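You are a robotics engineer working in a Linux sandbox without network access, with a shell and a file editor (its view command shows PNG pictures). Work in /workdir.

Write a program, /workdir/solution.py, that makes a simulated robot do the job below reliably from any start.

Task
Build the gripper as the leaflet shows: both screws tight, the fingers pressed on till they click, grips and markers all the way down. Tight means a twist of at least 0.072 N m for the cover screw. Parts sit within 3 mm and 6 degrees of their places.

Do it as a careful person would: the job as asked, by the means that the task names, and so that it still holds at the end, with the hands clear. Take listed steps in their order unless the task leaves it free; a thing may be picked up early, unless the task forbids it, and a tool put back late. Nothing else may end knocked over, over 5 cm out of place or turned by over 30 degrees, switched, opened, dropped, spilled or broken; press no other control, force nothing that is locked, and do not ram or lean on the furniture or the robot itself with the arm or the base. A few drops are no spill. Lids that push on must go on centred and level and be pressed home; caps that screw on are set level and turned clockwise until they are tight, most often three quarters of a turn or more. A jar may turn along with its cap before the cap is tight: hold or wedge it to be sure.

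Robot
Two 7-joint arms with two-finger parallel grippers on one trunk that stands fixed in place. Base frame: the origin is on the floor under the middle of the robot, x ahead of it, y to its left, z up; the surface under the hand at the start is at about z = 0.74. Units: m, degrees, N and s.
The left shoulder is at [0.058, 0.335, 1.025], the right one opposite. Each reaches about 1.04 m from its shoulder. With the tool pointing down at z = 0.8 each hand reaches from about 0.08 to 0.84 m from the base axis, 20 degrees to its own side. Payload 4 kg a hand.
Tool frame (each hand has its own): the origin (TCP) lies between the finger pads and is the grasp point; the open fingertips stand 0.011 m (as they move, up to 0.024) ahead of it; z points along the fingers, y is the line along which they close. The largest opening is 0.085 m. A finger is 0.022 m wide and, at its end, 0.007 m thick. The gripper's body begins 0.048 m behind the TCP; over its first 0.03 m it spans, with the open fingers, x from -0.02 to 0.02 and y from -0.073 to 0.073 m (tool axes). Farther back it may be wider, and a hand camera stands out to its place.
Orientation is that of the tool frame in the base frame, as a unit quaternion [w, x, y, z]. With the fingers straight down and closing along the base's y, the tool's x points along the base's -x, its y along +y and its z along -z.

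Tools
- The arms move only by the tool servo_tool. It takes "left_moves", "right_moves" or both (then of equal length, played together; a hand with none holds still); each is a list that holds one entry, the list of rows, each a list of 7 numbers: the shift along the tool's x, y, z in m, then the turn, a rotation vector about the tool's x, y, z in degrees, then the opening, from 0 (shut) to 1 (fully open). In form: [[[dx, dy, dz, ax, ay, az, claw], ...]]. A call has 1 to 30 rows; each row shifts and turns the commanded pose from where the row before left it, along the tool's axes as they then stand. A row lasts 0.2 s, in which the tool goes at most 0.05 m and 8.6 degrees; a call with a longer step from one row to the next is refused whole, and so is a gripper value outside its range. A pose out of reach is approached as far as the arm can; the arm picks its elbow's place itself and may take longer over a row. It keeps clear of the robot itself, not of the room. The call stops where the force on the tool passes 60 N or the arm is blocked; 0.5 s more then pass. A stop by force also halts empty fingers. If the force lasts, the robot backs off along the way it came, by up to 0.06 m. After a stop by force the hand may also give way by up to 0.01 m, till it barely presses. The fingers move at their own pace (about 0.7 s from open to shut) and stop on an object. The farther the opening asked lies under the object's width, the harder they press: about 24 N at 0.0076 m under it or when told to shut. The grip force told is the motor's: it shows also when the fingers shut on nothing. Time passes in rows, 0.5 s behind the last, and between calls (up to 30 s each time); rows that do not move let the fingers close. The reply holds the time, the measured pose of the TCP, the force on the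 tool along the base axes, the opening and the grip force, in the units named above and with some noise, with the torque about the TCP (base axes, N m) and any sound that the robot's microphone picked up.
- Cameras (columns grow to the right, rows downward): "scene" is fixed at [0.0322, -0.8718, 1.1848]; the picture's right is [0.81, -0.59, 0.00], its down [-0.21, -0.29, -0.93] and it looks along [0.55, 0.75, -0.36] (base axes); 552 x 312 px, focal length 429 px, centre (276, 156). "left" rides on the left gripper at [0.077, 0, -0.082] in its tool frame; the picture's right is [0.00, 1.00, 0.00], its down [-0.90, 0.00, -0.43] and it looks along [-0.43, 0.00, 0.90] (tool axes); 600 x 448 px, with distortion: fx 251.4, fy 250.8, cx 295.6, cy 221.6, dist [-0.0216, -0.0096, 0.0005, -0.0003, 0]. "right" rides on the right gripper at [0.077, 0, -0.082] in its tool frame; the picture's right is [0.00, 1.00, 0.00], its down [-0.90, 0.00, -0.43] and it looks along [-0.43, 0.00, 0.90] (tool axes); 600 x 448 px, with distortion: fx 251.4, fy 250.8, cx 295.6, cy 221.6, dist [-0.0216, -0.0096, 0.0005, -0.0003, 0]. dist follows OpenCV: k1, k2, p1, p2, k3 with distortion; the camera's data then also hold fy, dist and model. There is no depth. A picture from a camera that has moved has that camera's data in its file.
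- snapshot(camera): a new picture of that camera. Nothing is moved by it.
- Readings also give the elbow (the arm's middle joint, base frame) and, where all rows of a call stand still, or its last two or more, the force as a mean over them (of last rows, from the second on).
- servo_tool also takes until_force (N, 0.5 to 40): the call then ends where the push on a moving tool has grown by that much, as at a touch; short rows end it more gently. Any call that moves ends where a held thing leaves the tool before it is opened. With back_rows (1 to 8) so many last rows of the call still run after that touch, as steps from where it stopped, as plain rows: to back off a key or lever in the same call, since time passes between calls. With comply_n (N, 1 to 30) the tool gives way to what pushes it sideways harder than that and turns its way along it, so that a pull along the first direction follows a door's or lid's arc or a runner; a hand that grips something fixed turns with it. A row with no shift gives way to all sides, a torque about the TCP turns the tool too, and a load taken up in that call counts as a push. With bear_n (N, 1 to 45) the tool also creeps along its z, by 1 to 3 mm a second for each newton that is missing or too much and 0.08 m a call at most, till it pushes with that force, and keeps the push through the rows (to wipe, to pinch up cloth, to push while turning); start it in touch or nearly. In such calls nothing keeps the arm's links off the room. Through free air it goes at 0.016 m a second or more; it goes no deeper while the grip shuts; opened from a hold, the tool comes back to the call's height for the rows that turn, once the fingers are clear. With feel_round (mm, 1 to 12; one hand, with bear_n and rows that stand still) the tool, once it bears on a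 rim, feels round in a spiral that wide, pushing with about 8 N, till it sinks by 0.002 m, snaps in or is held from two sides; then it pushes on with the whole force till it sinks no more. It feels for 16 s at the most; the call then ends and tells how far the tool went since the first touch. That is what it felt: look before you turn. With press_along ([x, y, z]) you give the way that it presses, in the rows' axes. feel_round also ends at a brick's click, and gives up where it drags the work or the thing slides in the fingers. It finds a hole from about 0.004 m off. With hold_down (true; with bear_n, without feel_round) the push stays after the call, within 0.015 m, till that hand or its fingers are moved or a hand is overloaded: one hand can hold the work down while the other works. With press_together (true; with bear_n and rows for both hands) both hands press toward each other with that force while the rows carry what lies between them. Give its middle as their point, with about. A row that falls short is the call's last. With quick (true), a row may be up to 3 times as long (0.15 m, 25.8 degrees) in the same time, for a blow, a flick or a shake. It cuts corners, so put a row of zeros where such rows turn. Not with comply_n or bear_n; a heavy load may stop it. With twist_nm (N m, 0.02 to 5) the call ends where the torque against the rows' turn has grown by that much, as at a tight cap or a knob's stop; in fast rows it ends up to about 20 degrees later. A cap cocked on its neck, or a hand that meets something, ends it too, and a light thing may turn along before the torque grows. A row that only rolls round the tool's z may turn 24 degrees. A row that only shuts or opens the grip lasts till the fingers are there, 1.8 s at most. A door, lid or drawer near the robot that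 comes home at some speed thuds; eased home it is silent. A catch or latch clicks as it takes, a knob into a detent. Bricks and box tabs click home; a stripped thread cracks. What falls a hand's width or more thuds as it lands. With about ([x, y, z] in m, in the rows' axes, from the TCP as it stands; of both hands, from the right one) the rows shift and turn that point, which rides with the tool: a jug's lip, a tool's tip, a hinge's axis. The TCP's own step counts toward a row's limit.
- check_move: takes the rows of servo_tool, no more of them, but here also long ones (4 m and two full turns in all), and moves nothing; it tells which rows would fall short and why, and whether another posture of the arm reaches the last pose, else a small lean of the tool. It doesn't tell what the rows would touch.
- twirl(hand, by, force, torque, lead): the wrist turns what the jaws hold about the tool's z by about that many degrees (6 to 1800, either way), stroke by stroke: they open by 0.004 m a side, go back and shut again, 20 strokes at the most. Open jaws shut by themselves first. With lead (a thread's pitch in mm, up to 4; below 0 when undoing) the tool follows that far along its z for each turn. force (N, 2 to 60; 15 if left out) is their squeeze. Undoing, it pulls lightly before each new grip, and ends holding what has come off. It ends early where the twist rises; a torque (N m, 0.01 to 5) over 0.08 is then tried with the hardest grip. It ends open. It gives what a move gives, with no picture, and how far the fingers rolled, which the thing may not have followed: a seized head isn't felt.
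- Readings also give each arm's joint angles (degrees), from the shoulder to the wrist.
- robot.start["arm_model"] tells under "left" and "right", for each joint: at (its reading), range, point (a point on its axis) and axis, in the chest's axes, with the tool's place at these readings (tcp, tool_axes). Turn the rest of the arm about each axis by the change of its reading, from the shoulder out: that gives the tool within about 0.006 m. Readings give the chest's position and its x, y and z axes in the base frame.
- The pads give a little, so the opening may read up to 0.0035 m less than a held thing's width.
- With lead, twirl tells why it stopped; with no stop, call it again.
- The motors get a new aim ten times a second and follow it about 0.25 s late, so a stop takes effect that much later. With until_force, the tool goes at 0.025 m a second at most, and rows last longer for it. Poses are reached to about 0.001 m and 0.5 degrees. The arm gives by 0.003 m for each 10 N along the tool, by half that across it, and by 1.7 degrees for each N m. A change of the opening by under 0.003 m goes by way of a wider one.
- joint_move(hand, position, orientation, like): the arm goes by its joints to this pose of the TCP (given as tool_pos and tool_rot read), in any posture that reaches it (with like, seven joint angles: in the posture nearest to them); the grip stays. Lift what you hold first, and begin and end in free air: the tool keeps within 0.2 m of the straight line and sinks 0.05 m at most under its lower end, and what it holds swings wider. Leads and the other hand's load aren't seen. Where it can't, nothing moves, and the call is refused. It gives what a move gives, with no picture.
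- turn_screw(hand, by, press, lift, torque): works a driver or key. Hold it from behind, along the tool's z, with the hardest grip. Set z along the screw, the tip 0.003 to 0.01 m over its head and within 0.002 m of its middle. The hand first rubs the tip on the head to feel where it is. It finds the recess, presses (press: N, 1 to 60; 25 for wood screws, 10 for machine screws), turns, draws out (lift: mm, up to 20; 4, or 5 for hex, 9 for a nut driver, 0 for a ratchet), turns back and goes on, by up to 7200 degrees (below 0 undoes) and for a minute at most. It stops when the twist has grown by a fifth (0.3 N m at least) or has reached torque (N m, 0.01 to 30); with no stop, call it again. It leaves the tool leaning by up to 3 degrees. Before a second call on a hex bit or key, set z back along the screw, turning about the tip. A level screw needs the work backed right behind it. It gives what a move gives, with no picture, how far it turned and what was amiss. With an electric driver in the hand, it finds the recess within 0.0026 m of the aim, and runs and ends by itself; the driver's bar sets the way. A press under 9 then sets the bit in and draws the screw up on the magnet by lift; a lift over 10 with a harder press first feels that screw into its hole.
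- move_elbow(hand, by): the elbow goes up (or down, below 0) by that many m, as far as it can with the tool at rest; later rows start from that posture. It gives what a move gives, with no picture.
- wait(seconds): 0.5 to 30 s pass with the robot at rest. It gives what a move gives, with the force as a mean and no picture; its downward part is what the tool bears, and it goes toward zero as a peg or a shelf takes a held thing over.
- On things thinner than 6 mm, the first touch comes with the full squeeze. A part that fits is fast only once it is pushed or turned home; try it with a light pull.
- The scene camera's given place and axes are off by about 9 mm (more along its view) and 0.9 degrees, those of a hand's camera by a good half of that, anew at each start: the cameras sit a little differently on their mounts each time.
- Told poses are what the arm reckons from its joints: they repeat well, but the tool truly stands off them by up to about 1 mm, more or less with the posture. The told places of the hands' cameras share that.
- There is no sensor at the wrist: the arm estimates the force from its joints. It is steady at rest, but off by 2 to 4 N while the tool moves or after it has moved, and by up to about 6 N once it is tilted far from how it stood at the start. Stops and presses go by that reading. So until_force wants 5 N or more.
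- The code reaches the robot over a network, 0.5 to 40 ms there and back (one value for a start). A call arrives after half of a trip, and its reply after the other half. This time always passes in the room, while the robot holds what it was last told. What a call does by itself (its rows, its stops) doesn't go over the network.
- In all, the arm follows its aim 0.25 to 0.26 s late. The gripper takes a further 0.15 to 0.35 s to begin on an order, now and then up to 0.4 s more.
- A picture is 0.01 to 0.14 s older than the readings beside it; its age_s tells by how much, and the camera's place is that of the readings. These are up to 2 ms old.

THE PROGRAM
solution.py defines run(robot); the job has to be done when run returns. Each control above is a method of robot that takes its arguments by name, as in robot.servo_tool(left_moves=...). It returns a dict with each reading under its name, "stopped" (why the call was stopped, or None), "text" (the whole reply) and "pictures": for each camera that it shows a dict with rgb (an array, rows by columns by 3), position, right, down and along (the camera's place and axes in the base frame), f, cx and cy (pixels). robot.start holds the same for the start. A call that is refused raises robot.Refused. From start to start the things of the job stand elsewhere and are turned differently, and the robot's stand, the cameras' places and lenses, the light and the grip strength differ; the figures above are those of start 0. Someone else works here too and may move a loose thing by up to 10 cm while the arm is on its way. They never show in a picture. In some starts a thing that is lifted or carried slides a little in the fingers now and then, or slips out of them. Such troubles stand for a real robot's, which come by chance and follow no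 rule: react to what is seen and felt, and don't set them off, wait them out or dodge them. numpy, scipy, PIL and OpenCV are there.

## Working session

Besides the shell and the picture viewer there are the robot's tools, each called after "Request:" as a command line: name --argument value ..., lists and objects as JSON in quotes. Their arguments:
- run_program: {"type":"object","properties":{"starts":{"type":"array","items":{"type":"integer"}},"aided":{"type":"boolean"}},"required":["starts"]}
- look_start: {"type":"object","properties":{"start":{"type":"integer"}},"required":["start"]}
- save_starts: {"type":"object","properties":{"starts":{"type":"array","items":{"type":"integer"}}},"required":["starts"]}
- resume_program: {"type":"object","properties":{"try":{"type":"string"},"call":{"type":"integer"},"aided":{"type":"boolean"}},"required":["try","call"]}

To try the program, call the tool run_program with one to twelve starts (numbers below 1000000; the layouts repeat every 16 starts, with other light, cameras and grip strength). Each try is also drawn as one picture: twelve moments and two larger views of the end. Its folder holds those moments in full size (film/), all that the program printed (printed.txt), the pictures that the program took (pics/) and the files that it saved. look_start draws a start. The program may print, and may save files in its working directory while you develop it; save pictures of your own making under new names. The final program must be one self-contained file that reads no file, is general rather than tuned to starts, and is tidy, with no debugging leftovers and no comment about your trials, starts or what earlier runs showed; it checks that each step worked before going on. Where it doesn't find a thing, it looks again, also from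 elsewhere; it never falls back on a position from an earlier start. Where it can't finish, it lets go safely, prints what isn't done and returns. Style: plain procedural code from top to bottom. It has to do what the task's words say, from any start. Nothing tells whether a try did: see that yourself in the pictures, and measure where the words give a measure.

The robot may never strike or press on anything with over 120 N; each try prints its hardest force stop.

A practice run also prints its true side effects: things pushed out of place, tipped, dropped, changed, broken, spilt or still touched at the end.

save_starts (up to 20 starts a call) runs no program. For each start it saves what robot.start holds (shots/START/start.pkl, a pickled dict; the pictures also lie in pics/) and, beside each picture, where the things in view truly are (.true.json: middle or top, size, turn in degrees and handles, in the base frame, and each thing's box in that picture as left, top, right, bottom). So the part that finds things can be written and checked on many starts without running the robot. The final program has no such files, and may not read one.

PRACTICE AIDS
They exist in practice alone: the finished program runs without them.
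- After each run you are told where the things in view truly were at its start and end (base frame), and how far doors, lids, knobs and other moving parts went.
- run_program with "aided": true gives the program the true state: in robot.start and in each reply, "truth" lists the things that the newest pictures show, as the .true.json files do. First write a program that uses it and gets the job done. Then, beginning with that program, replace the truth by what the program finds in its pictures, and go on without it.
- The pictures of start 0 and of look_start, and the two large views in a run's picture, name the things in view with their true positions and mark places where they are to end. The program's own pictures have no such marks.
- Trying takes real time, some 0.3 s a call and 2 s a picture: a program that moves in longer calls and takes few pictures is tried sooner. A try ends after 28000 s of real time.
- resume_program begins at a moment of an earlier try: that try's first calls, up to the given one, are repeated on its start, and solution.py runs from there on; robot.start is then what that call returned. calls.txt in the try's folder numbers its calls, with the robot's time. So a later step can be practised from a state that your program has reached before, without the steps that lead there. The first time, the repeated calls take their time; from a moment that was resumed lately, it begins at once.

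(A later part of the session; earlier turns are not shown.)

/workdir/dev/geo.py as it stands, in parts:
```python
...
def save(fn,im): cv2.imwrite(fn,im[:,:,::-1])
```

```bash
cd /workdir; cat dev/fake.py; cat dev/ed.py; ls runs/053_start32 runs/053_start33; sed -n 655,700p runs/053_start32/calls.txt | cut -c1-200
```

```text
from dbg import *
import traceback
class Kin:
    class Refused(Exception): pass
    def __init__(s,st): s.start=st; s.r=dict(st); s.r['text']=''; s.r['stopped']=None; s.t=0; s.wide=0; s.T={}; s.need=np.random.uniform(1900,2300)
    def put(s,h,T):
        q=Rotation.from_matrix(T[:3,:3]).as_quat(); s.r[h+'_tool_rot']=[q[3],*q[:3]]; s.r[h+'_tool_pos']=T[:3,3]
    def servo_tool(s,**kw):
        h='left' if 'left_moves' in kw else 'right'; rows=kw[h+'_moves'][0]; T=tool(h); path=[]; assert 1<=len(rows)<=30
        for r in rows:
            assert norm(np.array(r[:3]))<=.05 and (norm(np.array(r[3:6]))<=8.6 or (norm(np.array(r[:5]))<1e-6 and abs(r[5])<=24)),r
            T=T@twist(np.array(r[:6])*np.repeat([1,np.pi/180],3)); path.append(T)
        q,aw=follow(h,joints(h),path)
        if aw==np.inf: print('   fake: awkward inf',h,q.round())
        s.r[h+'_joint angles']=q; s.put(h,T); s.t+=.2*len(rows)+.5
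        s.r[h+'_gripper_width']=max(rows[-1][6]*FULL_WIDTH,s.wide if rows[-1][6]==0 and not world['held'][h] else world['held'][h]['wide'] if world['held'][h] else 0)
        if 'bear_n' in kw:
            s.spin=getattr(s,'spin',0)+sum(r[5] for r in rows); s.r[h+'_ft_torque']=[0,0,.4*(s.spin>s.need)]
            s.put(h,shift(z=.0015-height_over(h,shift(z=COVER_TOP)))@T if 0 else shift(z=.002-(inv(housing()['pose']@shift(z=COVER_TOP))@T@world['held'][h]['in_hand'])[2,3])@T)
            if s.spin>s.need: s.spin=0; OUT.append('q%s'%q.round()[[2,3,6]])
        else: s.r[h+'_ft_torque']=[0,0,0]
        s.r['text']='heard: snap' if 'until_force' in kw else ''; s.r['t']=s.t
        return dict(s.r)
    def move_elbow(s,hand,by):
        q=joints(hand); T0=tool(hand)
        for _ in range(200):
            T,axes,points=forward(hand,q); J=np.r_[np.cross(axes,T[:3,3]-points).T,axes.T]; n=np.linalg.svd(J)[2][-1]
            z=lambda q:forward(hand,q)[2][3,2]
            n=n*np.sign(z(q+n)-z(q-n)); q2=follow(hand,q+2*n,[T0])[0]
            if z(q2)<=z(q)+1e-5 or (np.abs(q2)>world['arm'][hand]['range'][:,1]-2).any(): break
            q=q2
        s.r[hand+'_joint angles']=q; s.t+=1.5; return dict(s.r,text='')
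    def turn_screw(s,**kw): OUT.append('q%s'%joints(kw['hand']).round()[[2,3,6]]); return dict(s.r,text='torque asked for',stopped='the torque asked for')
def say(tag,*a):
    if tag=='TROUBLE': a=(a[0],' '.join(f.name for f in traceback.extract_tb(sys.exc_info()[2]))[7:]); assert sum(o[:2]=='T:' for o in OUT)<2
    if tag in('plan','TROUBLE','brace','recover') and not(tag=='plan' and a[1]<3 and not a[2][2]): OUT.append(tag[0]+':'+(' '.join([a[0][:4],'%.1f'%a[1],a[2][0][0]+('%d'%a[2][2] if a[2][2] else '') if a[2] else '-']) if tag=='plan' else str(a)))
    if tag=='meet': OUT.append('meet %.1f %s'%(a[0],np.array(a[1])))
    if tag=='set_down': OUT.append('SET %s %s'%(a[0]['kind'],np.round(a[1][:2,3],2)))
sol.say=say
_shut=sol.shut_on
def shut_on(hand,wide,opening): world['robot'].wide=wide; return _shut(hand,wide,opening)
sol.shut_on=shut_on
_grasp=sol.grasp
def grasp(thing,hand,G,wide,opening):
    world['robot'].wide=wide
    if lean(thing['pose']@G,DOWN)>8: OUT.append('tilt%d'%lean(thing['pose']@G,DOWN))
    _grasp(thing,hand,G,wide,opening)
sol.grasp=grasp; sol.look=lambda h:None; sol.own_hand=lambda p:None; sol.fit=lambda s,T,*a:(T,1)
for n in 'confirm check_hold check_work check_train centre_jaw survey check_tip feel_tip'.split(): setattr(sol,n,lambda *a:None)
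sol.measure=lambda th,*a:(th['pose'],1); sol.fit_fitted=lambda p,pi,e,*a:(e,1); sol.present=lambda *a:1
sol.check_screw=lambda *a:None; sol.hole_in_cover=lambda p,s:s
if __name__=='__main__':
  for s in map(int,sys.argv[1:]):
    OUT=[]; d=pickle.load(open(glob.glob(f'/workdir/runs/0[01][90]_start{s}/survey.pkl')[0],'rb')); k=Kin(d['start']); setup(k); del d
    world['things']=pickle.load(open(f'found{s}.pkl','rb')); world['flat']=pickle.load(open(f'site{s}.pkl','rb'))[0]; t0=time.time(); world.pop('borrowed',0)
    for th in world['things']:
        if th['kind']=='screwdriver': th.update(pose=th['pose']@turn('z',180)@shift(-.108)@LYING,rest=LYING)
    try: build()
    except Exception as e: OUT.append('FAILED '+repr(e)+' '.join(f.name for f in traceback.extract_tb(e.__traceback__)))
    print(s,'%.0fs sim %.0f'%(time.time()-t0,k.t),'|'.join(OUT),flush=True)
import re
def sub(f,a,b,n=1):
    p='/workdir/src/'+f; s=open(p).read(); assert s.count(a)==n,(f,a,s.count(a)); open(p,'w').write(s.replace(a,b))
def func(f,name,new):
    """replace a whole top-level def (with its trailing blank lines); new='' deletes"""
    p='/workdir/src/'+f; s=open(p).read()
    m=re.search(r'^def %s\(.*?(?=^\S|\Z)'%name,s,re.S|re.M) 
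    i=s.index('def %s('%name); assert i==0 or s[i-1]=='\n'
    j=s.index('\n',i)+1
    m=re.search(r'^\S',s[j:],re.M); k=j+m.start() if m else len(s)
    body=new.strip('\n')
    open(p,'w').write(s[:i]+(body+('\n\n\n' if m else '\n') if body else '')+s[k:])
runs/053_start32:
calls.txt
film
film.png
pics
printed.txt
solution.py

runs/053_start33:
calls.txt
film
film.png
pics
printed.txt
solution.py
655 1184.7 s snapshot
656 1185.7 s servo_tool
657 1188.8 s servo_tool
658 1188.8 s snapshot
659 1189.9 s servo_tool
660 1191.4 s servo_tool
661 1192.7 s servo_tool
662 1197.7 s servo_tool
663 1197.7 s snapshot
664 1201.4 s servo_tool
665 1202.5 s servo_tool
666 1202.5 s snapshot
667 1204.6 s servo_tool
668 1205.4 s servo_tool
669 1211.9 s servo_tool
670 1213.4 s servo_tool
671 1215.3 s servo_tool
672 1215.4 s snapshot
673 1219.8 s servo_tool
674 1219.8 s snapshot
675 1223.3 s servo_tool
676 1223.3 s snapshot
677 1227.4 s servo_tool
678 1228.5 s servo_tool
679 1229.4 s servo_tool
680 1229.5 s snapshot
681 1230.6 s servo_tool
682 1230.6 s snapshot
683 1238.3 s servo_tool
684 1241.5 s servo_tool
685 1241.5 s snapshot
686 1242.5 s servo_tool
687 1245.6 s servo_tool
688 1245.6 s snapshot
689 1246.7 s servo_tool
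690 1247.6 s servo_tool
691 1248.9 s servo_tool
692 1250.0 s servo_tool
693 1254.7 s servo_tool
694 1254.7 s snapshot
695 1255.7 s servo_tool
696 1258.4 s servo_tool
697 1259.7 s servo_tool
698 1260.8 s servo_tool
699 1266.6 s servo_tool
700 1266.6 s snapshot
```

```bash
cd /workdir; python - <<'E'
from PIL import Image
import glob
def sheet(run, ns, out):
    fs=[]
    for n in ns:
        fs+=glob.glob(f'runs/{run}/pics/{n:03d}_*.png')
    print(fs)
    W=3; H=(len(fs)+W-1)//W
    S=Image.new('RGB',(600*W,448*H))
    for k,f in enumerate(fs):
        S.paste(Image.open(f).convert('RGB'),(600*(k%W),448*(k//W)))
    S.save(out)
sheet('053_start32',range(655,684),'v/s32.png')
sheet('053_start34',range(305,341),'v/s34.png')
E
```

```text
['runs/053_start32/pics/656_right.png', 'runs/053_start32/pics/667_right.png', 'runs/053_start32/pics/669_right.png', 'runs/053_start32/pics/672_right.png', 'runs/053_start32/pics/675_right.png', 'runs/053_start32/pics/682_right.png']
['runs/053_start34/pics/314_left.png', 'runs/053_start34/pics/317_left.png', 'runs/053_start34/pics/320_left.png', 'runs/053_start34/pics/323_left.png', 'runs/053_start34/pics/340_right.png']
```

```bash
cd /workdir; ls runs/053_start32/pics | grep png | sed -n '150,260p' | tr '\n' ' '; echo; ls runs/053_start34/pics | grep png | tail -30| tr '\n' ' '; echo; grep -n snapshot runs/053_start34/calls.txt | tail -12;  python - <<'E'
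import json
for f in ['runs/053_start32/pics/656_right.json','runs/053_start34/pics/340_right.json']:
    print(json.load(open(f)))
E
```

```text
775_right.png 782_right.png 789_right.png 792_right.png 797_right.png 805_right.png 808_right.png 817_right.png 823_right.png 826_right.png 835_right.png 842_right.png 845_right.png 854_right.png 860_right.png 863_right.png 872_right.png 880_right.png 883_right.png 890_right.png 896_right.png 899_right.png 904_right.png 910_right.png 913_right.png 922_right.png 928_right.png 931_right.png 939_right.png 947_right.png 950_right.png 956_right.png 962_right.png 965_right.png 971_right.png 977_right.png 980_right.png 987_right.png 994_right.png 997_right.png 
179_left.png 182_left.png 188_left.png 191_left.png 202_left.png 204_left.png 207_left.png 227_left.png 230_left.png 237_left.png 241_left.png 244_left.png 247_left.png 301_left.png 304_left.png 314_left.png 317_left.png 320_left.png 323_left.png 340_right.png 344_right.png 354_right.png 356_left.png 364_left.png 369_left.png 375_left.png 380_left.png 387_left.png 389_right.png 398_right.png 
286:286 401.9 s snapshot
302:302 426.9 s snapshot
305:305 431.2 s snapshot
315:315 444.4 s snapshot
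317:317 450.1 s snapshot
324:324 465.6 s snapshot
329:329 473.0 s snapshot
334:334 480.9 s snapshot
339:339 489.0 s snapshot
346:346 503.2 s snapshot
348:348 505.9 s snapshot
356:356 526.6 s snapshot
{'position': [0.3296, -0.1908, 0.9715], 'right': [-1.0, 0.0087, -0.0011], 'down': [0.0072, 0.8993, 0.4373], 'along': [0.0048, 0.4372, -0.8993], 'f': 251.4, 'cx': 295.6, 'cy': 221.6, 'fy': 250.8, 'dist': [-0.0216, -0.0096, 0.0005, -0.0003, 0], 'model': 'radial', 'age_s': 0.032}
{'position': [0.5883, -0.3765, 0.9132], 'right': [0.0289, 0.9996, 0.01], 'down': [0.8989, -0.0303, 0.4371], 'along': [0.4372, -0.0036, -0.8994], 'f': 251.4, 'cx': 295.6, 'cy': 221.6, 'fy': 250.8, 'dist': [-0.0216, -0.0096, 0.0005, -0.0003, 0], 'model': 'radial', 'age_s': 0.033}
```

```bash
cd /workdir; cat > dev/pmap.py <<'E'
import glob,re,os
from PIL import Image, ImageDraw
def pmap(run):
    snaps=[int(l.split()[0]) for l in open(f'/workdir/runs/{run}/calls.txt') if 'snapshot' in l]
    pics=sorted([f for f in glob.glob(f'/workdir/runs/{run}/pics/*.png') if not os.path.basename(f).startswith('000_')],key=lambda f:int(os.path.basename(f).split('_')[0]))
    print(len(snaps),len(pics))
    return dict(zip(snaps,pics))
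def sheet(run,lo,hi,out,W=3):
    m=pmap(run); fs=[(n,f) for n,f in m.items() if lo<=n<=hi]
    print(fs)
    H=(len(fs)+W-1)//W
    S=Image.new('RGB',(600*W,448*H))
    for k,(n,f) in enumerate(fs):
        im=Image.open(f).convert('RGB'); ImageDraw.Draw(im).text((5,5),f'{n} {os.path.basename(f)}',fill=(255,0,0))
        S.paste(im,(600*(k%W),448*(k//W)))
    S.save(out)
E
cd dev; python - <<'E'
from pmap import *
sheet('053_start32',655,688,'../v/s32.png')
sheet('053_start34',305,348,'../v/s34.png')
E
```

```text
186 186
[(655, '/workdir/runs/053_start32/pics/710_left.png'), (658, '/workdir/runs/053_start32/pics/713_left.png'), (663, '/workdir/runs/053_start32/pics/718_left.png'), (666, '/workdir/runs/053_start32/pics/721_left.png'), (672, '/workdir/runs/053_start32/pics/727_left.png'), (674, '/workdir/runs/053_start32/pics/729_left.png'), (676, '/workdir/runs/053_start32/pics/731_left.png'), (680, '/workdir/runs/053_start32/pics/735_left.png'), (682, '/workdir/runs/053_start32/pics/737_left.png'), (685, '/workdir/runs/053_start32/pics/740_right.png'), (688, '/workdir/runs/053_start32/pics/743_right.png')]
69 69
[(305, '/workdir/runs/053_start34/pics/344_right.png'), (315, '/workdir/runs/053_start34/pics/354_right.png'), (317, '/workdir/runs/053_start34/pics/356_left.png'), (324, '/workdir/runs/053_start34/pics/364_left.png'), (329, '/workdir/runs/053_start34/pics/369_left.png'), (334, '/workdir/runs/053_start34/pics/375_left.png'), (339, '/workdir/runs/053_start34/pics/380_left.png'), (346, '/workdir/runs/053_start34/pics/387_left.png'), (348, '/workdir/runs/053_start34/pics/389_right.png')]
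```

View /workdir/v/s32.png

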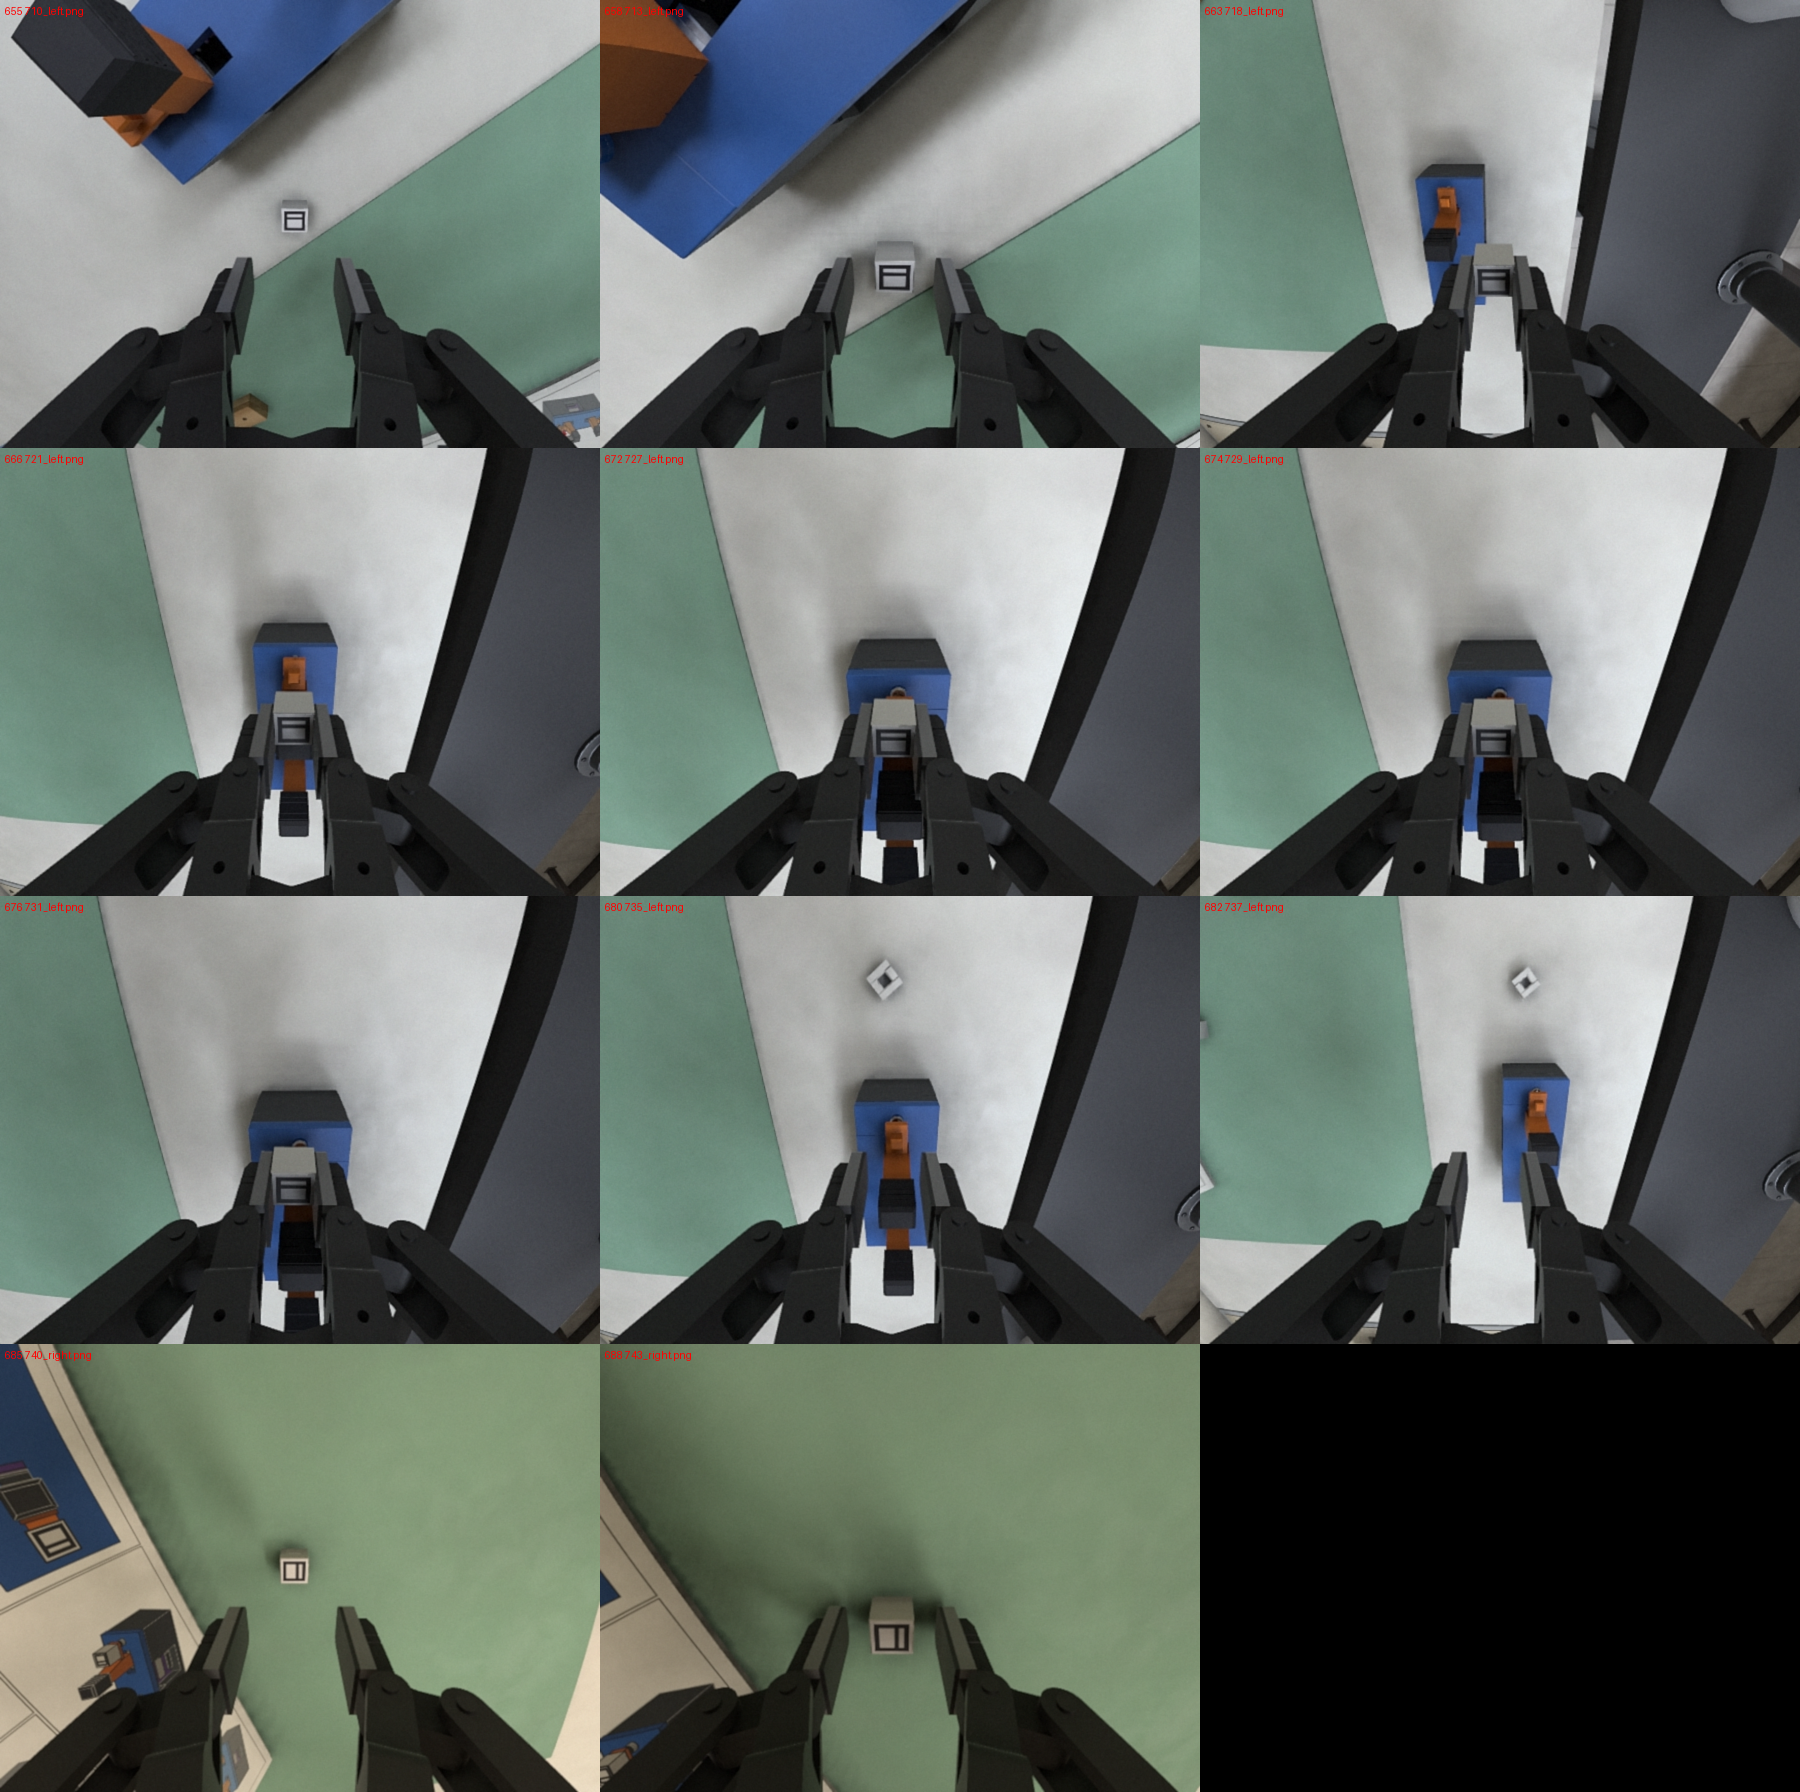

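View /workdir/v/s34.png

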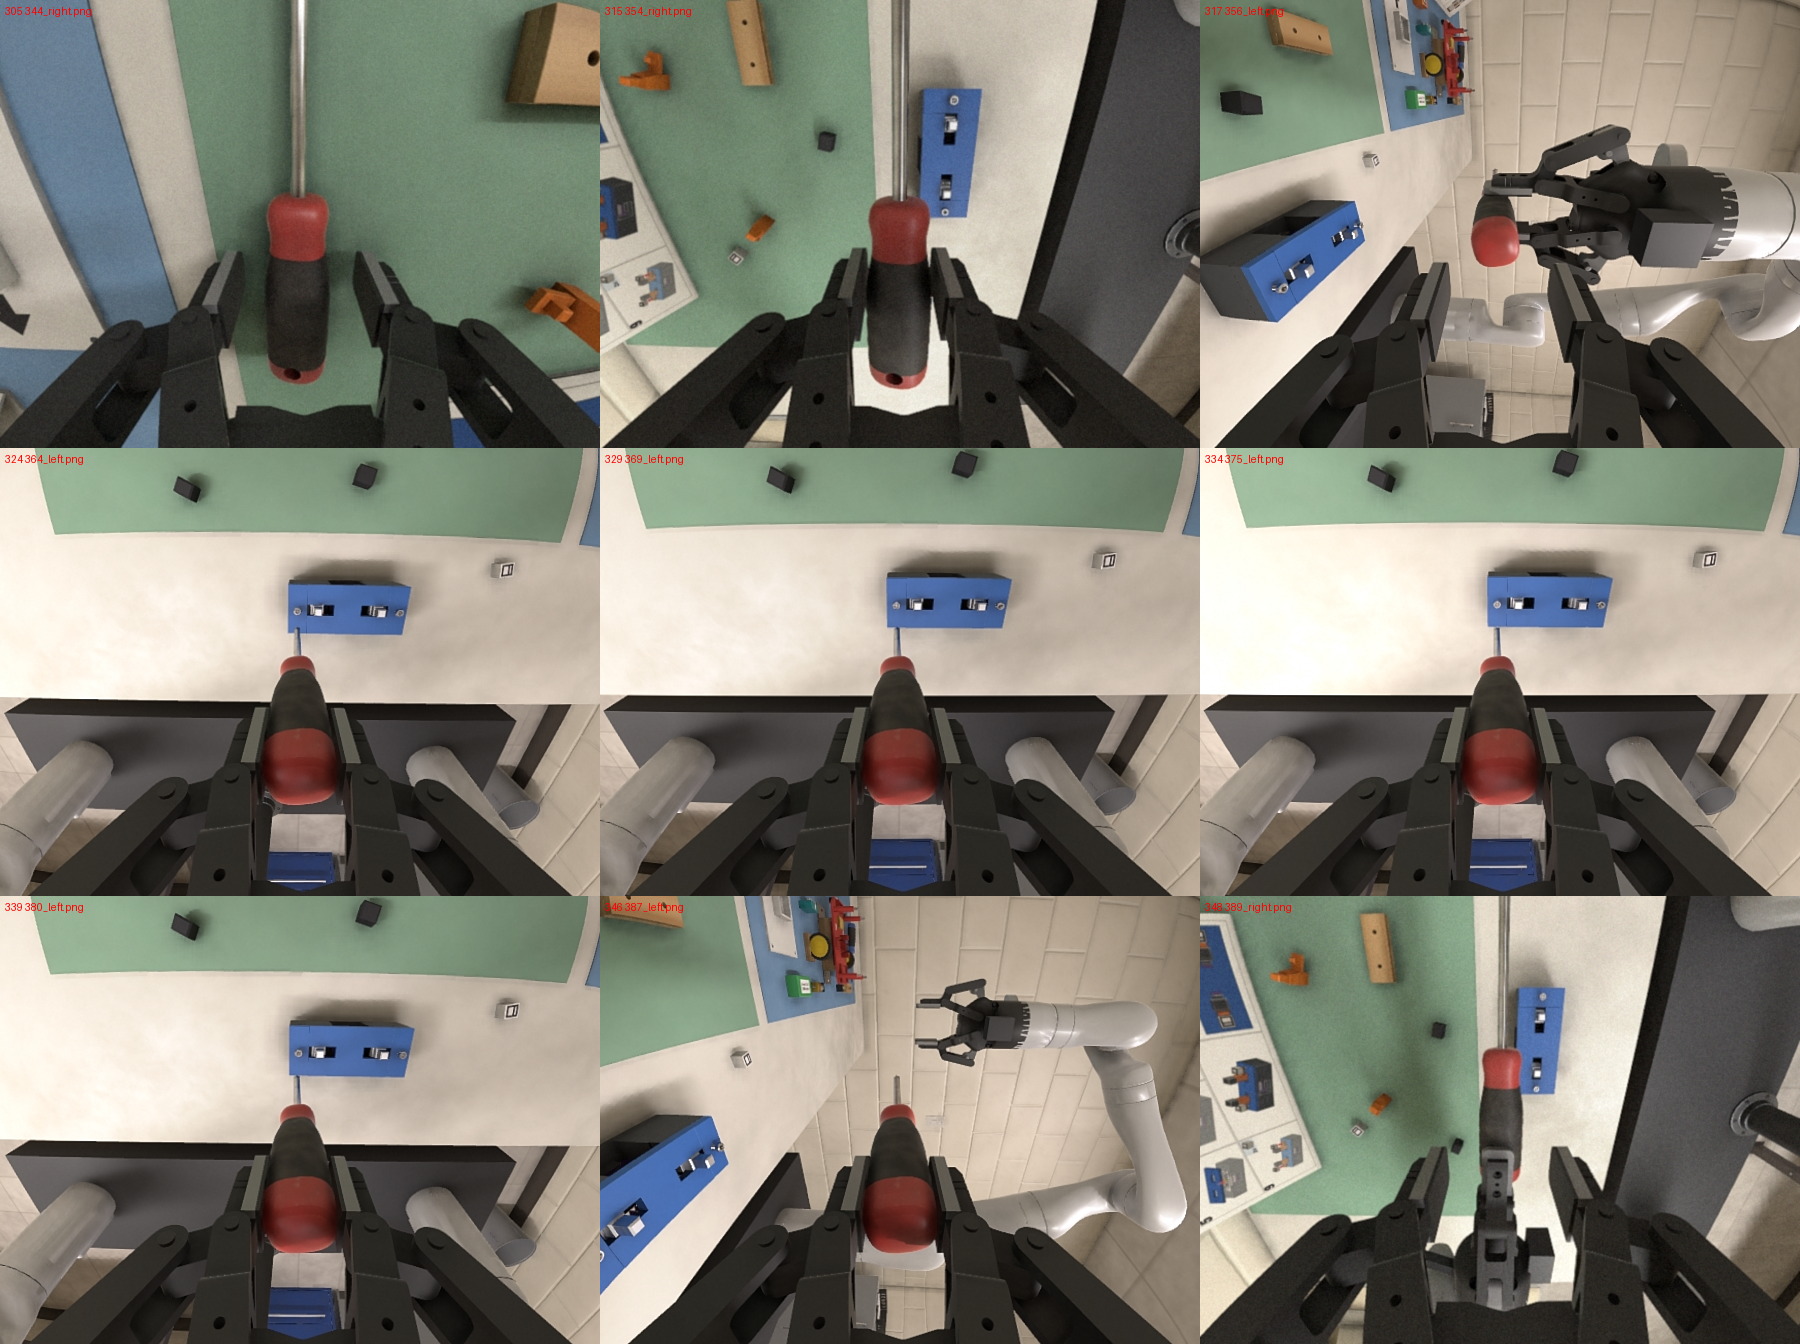

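```bash
cd /workdir; cat src/d_vision.py; cat dev/dbg.py; grep -n "screwdriver\|SHAFT\|LYING" src/a_geom.py src/c_shapes.py src/e_find.py; sed -n 300,345p runs/053_start34/calls.txt | tr '\n' ';'
```

```text
# ---------------------------------------------------------------- seeing

def look(hand):
    picture = dict(world["robot"].snapshot(camera=hand)["pictures"][hand])
    picture.update(hand=hand, opening=width(hand), load=world["held"][hand], tool=told_camera(picture) @ inv(world["told_mount"][hand]))
    return picture


def camera(picture):
    return picture["tool"] @ world["mount"][picture["hand"]]


def pixels(picture, seen):
    """Where points, given in the camera's axes, fall in the picture."""
    x, y = (seen[..., k] / seen[..., 2].clip(min=0.01) for k in (0, 1))
    k1, k2, p1, p2, k3 = picture.get("dist", [0] * 5)
    r2 = np.minimum(x * x + y * y, 3)
    scale = 1 + k1 * r2 + k2 * r2 ** 2 + k3 * r2 ** 3
    u, v = x * scale + 2 * p1 * x * y + p2 * (r2 + 2 * x * x), y * scale + p1 * (r2 + 2 * y * y) + 2 * p2 * x * y
    return np.stack([picture["f"] * u + picture["cx"], picture.get("fy", picture["f"]) * v + picture["cy"]], -1) - 0.5


def project(picture, points):
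    return pixels(picture, moved(inv(camera(picture)), points))


def rays(picture, uv):
    """The lines of sight of these pixels, in the camera's axes."""
    lens = np.array([[picture["f"], 0, picture["cx"]], [0, picture.get("fy", picture["f"]), picture["cy"]], [0, 0, 1]])
    xy = cv2.undistortPoints(np.reshape(uv, (-1, 1, 2)) + 0.5, lens, np.array(picture.get("dist", [0.0] * 5)))[:, 0]
    return np.c_[xy, np.ones(len(xy))]


def on_level(picture, uv, z):
    """The points at height z that these pixels show."""
    C = camera(picture)
    sight = rays(picture, uv) @ C[:3, :3].T
    return C[:3, 3] + sight * ((z - C[2, 3]) / sight[:, 2].clip(max=-0.05))[:, None]


def in_frame(picture, uv, border=4):
    return ((uv > border) & (uv < np.array(picture["rgb"].shape[1::-1]) - 1 - border)).all(-1)


def smooth(picture):
    if "smooth" not in picture:
        picture["smooth"] = cv2.GaussianBlur(picture["rgb"].astype(np.float32), (0, 0), 0.6)
    return picture["smooth"]


def sample(image, uv):
    uv = uv.astype(np.float32)
    return cv2.remap(image, uv[..., 0], uv[..., 1], cv2.INTER_CUBIC, borderMode=cv2.BORDER_REPLICATE)


def own_hand(picture):
    """The hand as something that hides the view: its hull and pose."""
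    if "hull" not in picture:
        picture["hull"] = hull_of(hand_solids(picture["opening"], grown=0.8)[:-1])
    return picture["hull"], picture["tool"]


def edges_in_view(picture, shape, T, screens=()):
    """Indices of the shape's edge points that the picture shows. Screens are (hull, pose) pairs that may hide them."""
    C = camera(picture)
    eye = moved(inv(T), C[:3, 3])
    sight = eye - shape["points"]
    outline = (np.sum(sight * shape["face"], 1) > 0) != (np.sum(sight * shape["mate"], 1) > 0)
    k = np.flatnonzero((outline | ~shape["rounded"]) & in_frame(picture, project(picture, moved(T, shape["points"]))))
    for hull, S in [(shape["hull"], T), *screens]:
        if len(k):
            k = k[~hidden(hull, moved(inv(S) @ T, shape["skin"][k]), moved(inv(S), C[:3, 3]))]
    return k


def edge_offsets(picture, uv, across, reach):
    """For each point, how far across its edge the picture's nearest clear edge lies, and how strong that is."""
    s = np.arange(-reach - 1.5, reach + 1.51, 0.25)
    line = uv[:, None] + across[:, None] * s[:, None]
    profile = sum(sample(smooth(picture), line + across[:, None, ::-1] * [k, -k]) for k in (-1, 0, 1)) / 3
    slope, s = norm(profile[:, 4:] - profile[:, :-4]) / (profile[:, 2:-2].mean(2) / 255 + 0.25), s[2:-2]
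    peak = (slope[:, 2:-2] >= slope[:, 1:-3]) & (slope[:, 2:-2] >= slope[:, 3:-1])
    merit = peak * np.sqrt(slope[:, 2:-2]) * np.exp(-0.5 * (s[2:-2] / (0.7 * reach)) ** 2)
    k, row = merit.argmax(1) + 2, np.arange(len(uv))
    a, b, c = slope[row, k - 2], slope[row, k], slope[row, k + 2]
    return s[k] + np.clip(0.25 * (a - c) / np.minimum(a - 2 * b + c, -1e-6), -0.25, 0.25), b * (merit.max(1) > 0)


def evidence(picture, shape, T, k, reach):
    """What the picture says about a small motion of the shape in its own axes: normal equations and edge support.

    Bright areas bloom into their darker neighbours; how far they do is fitted along with the motion."""
    if len(k) < 4:
        return np.zeros((6, 6)), np.zeros(6), np.zeros(0)
    M, points = inv(camera(picture)) @ T, shape["points"][k]
    uv = pixels(picture, moved(M, points))
    rates = np.stack([pixels(picture, moved(M, points + 1e-5 * axis)) - uv for axis in np.eye(3)], 1) / 1e-5
    along = np.sum(rates * shape["along"][k][:, :, None], 1)
    across = unit(along)[:, ::-1] * [1, -1]
    offset, strength = edge_offsets(picture, uv, across, reach)
    gain = np.sum(rates * across[:, None], 2)
    sides = sample(smooth(picture), uv[:, None] + across[:, None] * (offset[:, None] + [-2, 2])[..., None]).mean(2).clip(min=1)
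    bloom = np.c_[np.diff(sides) / sides.sum(1, keepdims=True), np.diff(np.clip((sides - 205) / 40, 0, 1))]
    jacobian = np.c_[gain, np.cross(points, gain), bloom]
    clear = np.clip((strength - 5) / 15, 0, 1)
    weight = clear * np.clip(norm(along) * MM / 2, 0, 1) / (1 + (offset / (0.3 * reach)) ** 2) / 0.6 ** 2
    H, b = jacobian.T @ (jacobian * weight[:, None]), jacobian.T @ (weight * offset)
    share = H[:6, 6:] @ np.linalg.inv(H[6:, 6:] + np.eye(2))
    return H[:6, :6] - share @ H[6:, :6], b[:6] - share @ b[6:], clear * (np.abs(offset) < 0.8)


def adjoint(T):
    """Takes a small motion from a pose's own axes into those that the pose is given in."""
    rot, A = T[:3, :3], np.zeros((6, 6))
    A[:3, :3] = A[3:, 3:] = rot
    A[:3, 3:] = np.cross(T[:3, 3], rot.T).T
    return A


def belief(mm, degrees, axes=np.eye(4)):
    """The information matrix of a pose that is known to within so many mm and degrees along given axes."""
    A = adjoint(inv(axes))
    return A.T @ np.diag(1 / np.r_[np.broadcast_to(mm, 3) * MM, np.radians(np.broadcast_to(degrees, 3))] ** 2) @ A


def loosened(H, b, slack):
    """Normal equations after allowing for an error that all their measurements share."""
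    gain = np.eye(6) - H @ np.linalg.inv(H + slack)
    return gain @ H, gain @ b


def fit(shape, T, views, expected, sureness, reaches=(3, 2, 1.5, 1.2)):
    """Fits a shape's pose to (picture, screens) views and an expected pose. Returns it and the share of edges found."""
    for n, reach in enumerate(reaches):
        if n % 2 == 0:
            shown = [edges_in_view(picture, shape, T, screens) for picture, screens in views]
        H, b, support = sureness.copy(), sureness @ untwist(inv(T) @ expected), []
        for (picture, _), k in zip(views, shown):
            more_H, more_b, found = evidence(picture, shape, T, k, reach)
            more_H, more_b = loosened(more_H, more_b, belief(0.12, 0.2))
            H, b, support = H + more_H, b + more_b, [*support, *found]
        T = T @ twist(np.linalg.solve(H, b))
    return T, np.sum(support) / (len(support) + 5)


def edge_maps(picture):
    """For eight directions, how clearly an edge runs across that direction at or beside each pixel."""
    if "edges" not in picture:
        image = smooth(picture)
        du, dv = (cv2.Sobel(image, cv2.CV_32F, k, 1 - k) / 8 / (image.mean(2, keepdims=True) / 255 + 0.25) for k in (1, 0))
        slopes = np.array([norm(du * np.cos(a) + dv * np.sin(a)) for a in np.arange(8, dtype=np.float32) * np.pi / 8])
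        clear = np.clip(slopes - 1.3 * np.roll(slopes, 4, 0) - 2, 0, None)
        picture["edges"] = np.array([cv2.GaussianBlur(cv2.dilate(c / (c + 12), np.ones((3, 3))), (0, 0), 0.8) for c in clear])
    return picture["edges"]


def slide(picture, shape, T, screens, span):
    """Slides a shape's edges over the picture, by up to span pixels. Returns the best match and its shift in pixels."""
    k = edges_in_view(picture, shape, T, screens)
    if len(k) < 8:
        return 0.0, np.zeros(2)
    k = k[::1 + len(k) // 150]
    uv = project(picture, moved(T, shape["points"][k]))
    along = project(picture, moved(T, shape["points"][k] + 1e-4 * shape["along"][k])) - uv
    direction = np.round(np.arctan2(along[:, 0], -along[:, 1]) * 8 / np.pi).astype(int) % 8
    maps, steps = edge_maps(picture), np.arange(-span, span + 1)
    u, v = (np.clip(np.round(uv[:, [n]]).astype(int) + steps, 0, maps.shape[2 - n] - 1) for n in (0, 1))
    match = maps[direction[:, None, None], v[:, :, None], u[:, None, :]].sum(0) / (len(k) + 5)
    return match.max(), steps[list(np.unravel_index(match.argmax(), match.shape))][::-1]


def calibrate(hand, pictures):
    """Finds where a hand's camera really sits, from its open pads in the mean of several pictures."""
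    told = world["mount"][hand] = world["told_mount"][hand]
    mean = {key: pictures[0][key] for key in ("f", "fy", "cx", "cy", "dist", "hand") if key in pictures[0]}
    mean.update(rgb=np.mean([picture["rgb"] for picture in pictures], 0), tool=np.eye(4))
    opening = pictures[0]["opening"]
    pads, linkage, sight = pads_shape(opening), hull_of(hand_solids(opening, 0.5)[2:-1]), moved(inv(told), [0, 0, 0])
    results = []
    for depth in np.arange(-12, 13, 3) * MM:
        T = shift(*told[:3, :3] @ unit(sight) * depth)
        step = slide(mean, pads, T, [(linkage, T)], 28)[1]
        T = shift(*told[:3, :2] @ step * (sight[2] + depth) / mean["f"]) @ T
        for reaches in ((4, 3, 2), (2, 1.5, 1.2, 1.2)):
            T, support = fit(pads, T, [(mean, [(linkage, T)])], np.eye(4), belief(6, 0.35, told), reaches)
        results.append((support, T))
    support, T = max(results, key=lambda result: result[0])
    if support < 0.55:
        raise Trouble("the " + hand + " camera does not show the fingers clearly")
    world["mount"][hand] = inv(T) @ told
import sys,pickle,time,json,glob; sys.path.insert(0,'/workdir/dev')
from sol import *
import sol
from geo import crop,grid,save
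np.set_printoptions(precision=2,suppress=True,linewidth=170)
NAMES={'gripper housing':'housing','servo':'servo','pinion':'pinion','jaw rack':'rack','slotted cover':'cover','finger grip':'grip','finger marker':'marker','cover screw':'screw','gripper finger':'finger'}
OFFS={'rack':(-28.0,5.85),'finger':(10.7,0)}
def true_pose(t):
    k=NAMES[t['name']]; o=OFFS.get(k,(0,0))
    return shift(t['centre'][0],t['centre'][1],t['foot_top_z'][0])@turn('z',t['yaw'])@shift(o[0]*MM,o[1]*MM)
class Fake:
    def __init__(s,st): s.start=st
def survey_data(s):
    d=pickle.load(open(glob.glob(f'/workdir/runs/0[01][90]_start{s}/survey.pkl')[0],'rb')); setup(Fake(d['start'])); T={}
    for p in d['pics']:
        p.update(opening=FULL_WIDTH,load=None,tool=told_camera(p)@inv(world['told_mount'][p['hand']]))
        for t in p['truth'] or []: T[(t['name'],tuple(t['centre']))]=t
    for t in d['start']['truth']: T[(t['name'],tuple(t['centre']))]=t
    return d['pics'],list(T.values())
def draw(pic,items,half=None,size=400,gamma=.7,c=None,r=.9):
    uvs=[project(pic,moved(T,sh['points'][edges_in_view(pic,sh,T,scr)])) for sh,T,scr in items]; al=np.concatenate(uvs)
    if c is None: c=(al.min(0)+al.max(0))/2 if len(al) else np.array([300.,224])
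    if half is None: half=max(20,(al.max(0)-al.min(0)).max()*.6) if len(al) else 200
    im=crop(pic['rgb'],c,half,size,gamma=gamma); s=size/(2*half)
    for uv,col in zip(uvs,[(255,0,0),(0,255,255),(255,255,0),(255,0,255)]*9):
        for u in (uv-c)*s+size/2: cv2.circle(im,(int(round(u[0]*16)),int(round(u[1]*16))),int(r*16),col,-1,cv2.LINE_AA,4)
    return np.ascontiguousarray(im[::-1,::-1])
def show6(T): return np.r_[T[:3,3]*1e3,Rotation.from_matrix(T[:3,:3]).as_rotvec(degrees=True)]
src/a_geom.py:16:SHAFT = 184 * MM
src/a_geom.py:94:LYING = shift(z=7.2 * MM) @ turn("y", 86.9)  # how the screwdriver rests on the table
src/c_shapes.py:136:    """Every part stands on z = 0, the screwdriver on its tip. A rack's origin is under its post, a finger's in its socket."""
src/c_shapes.py:150:        screwdriver=dict(shape_of([np.r_[girth(*a), girth(*b)] for piece in profile for a, b in zip(piece, piece[1:])],
src/e_find.py:11:KINDS = dict(leaflet=(1, 1, "blue"), housing=(1, 2, "dark"), cover=(1, 2, "blue"), screwdriver=(1, 1, "dark red"),
src/e_find.py:180:    if kind == "screwdriver" or not fallen or kind == "housing" and world["built"]:
src/e_find.py:181:        return [LYING if kind == "screwdriver" else np.eye(4)]
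300 422.1 s servo_tool;301 426.9 s servo_tool;302 426.9 s snapshot;303 428.0 s servo_tool;304 431.1 s servo_tool;305 431.2 s snapshot;306 432.3 s servo_tool;307 433.2 s servo_tool;308 434.1 s servo_tool;309 435.1 s servo_tool;310 436.0 s servo_tool;311 437.6 s servo_tool;312 438.7 s servo_tool;313 440.3 s move_elbow;314 444.4 s servo_tool;315 444.4 s snapshot;316 450.1 s servo_tool;317 450.1 s snapshot;318 453.6 s servo_tool;319 455.5 s servo_tool;320 457.0 s servo_tool;321 458.8 s servo_tool;322 461.1 s servo_tool;323 465.5 s servo_tool;324 465.6 s snapshot;325 468.7 s servo_tool;326 470.1 s servo_tool;327 471.4 s servo_tool;328 473.0 s servo_tool;329 473.0 s snapshot;330 476.5 s servo_tool;331 478.0 s servo_tool;332 479.4 s servo_tool;333 480.9 s servo_tool;334 480.9 s snapshot;335 484.5 s servo_tool;336 486.1 s servo_tool;337 487.4 s servo_tool;338 488.9 s servo_tool;339 489.0 s snapshot;340 492.1 s servo_tool;341 493.7 s servo_tool;342 495.0 s servo_tool;343 496.3 s move_elbow;344 498.5 s servo_tool;345 503.2 s servo_tool;
```

Request:
save_starts --starts '[32,33,34]'

```text
shots/32: start.pkl, pics/000_scene.true.json, pics/000_right.true.json, pics/000_left.true.json
shots/33: start.pkl, pics/000_scene.true.json, pics/000_right.true.json, pics/000_left.true.json
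shots/34: start.pkl, pics/000_scene.true.json, pics/000_right.true.json, pics/000_left.true.json
```

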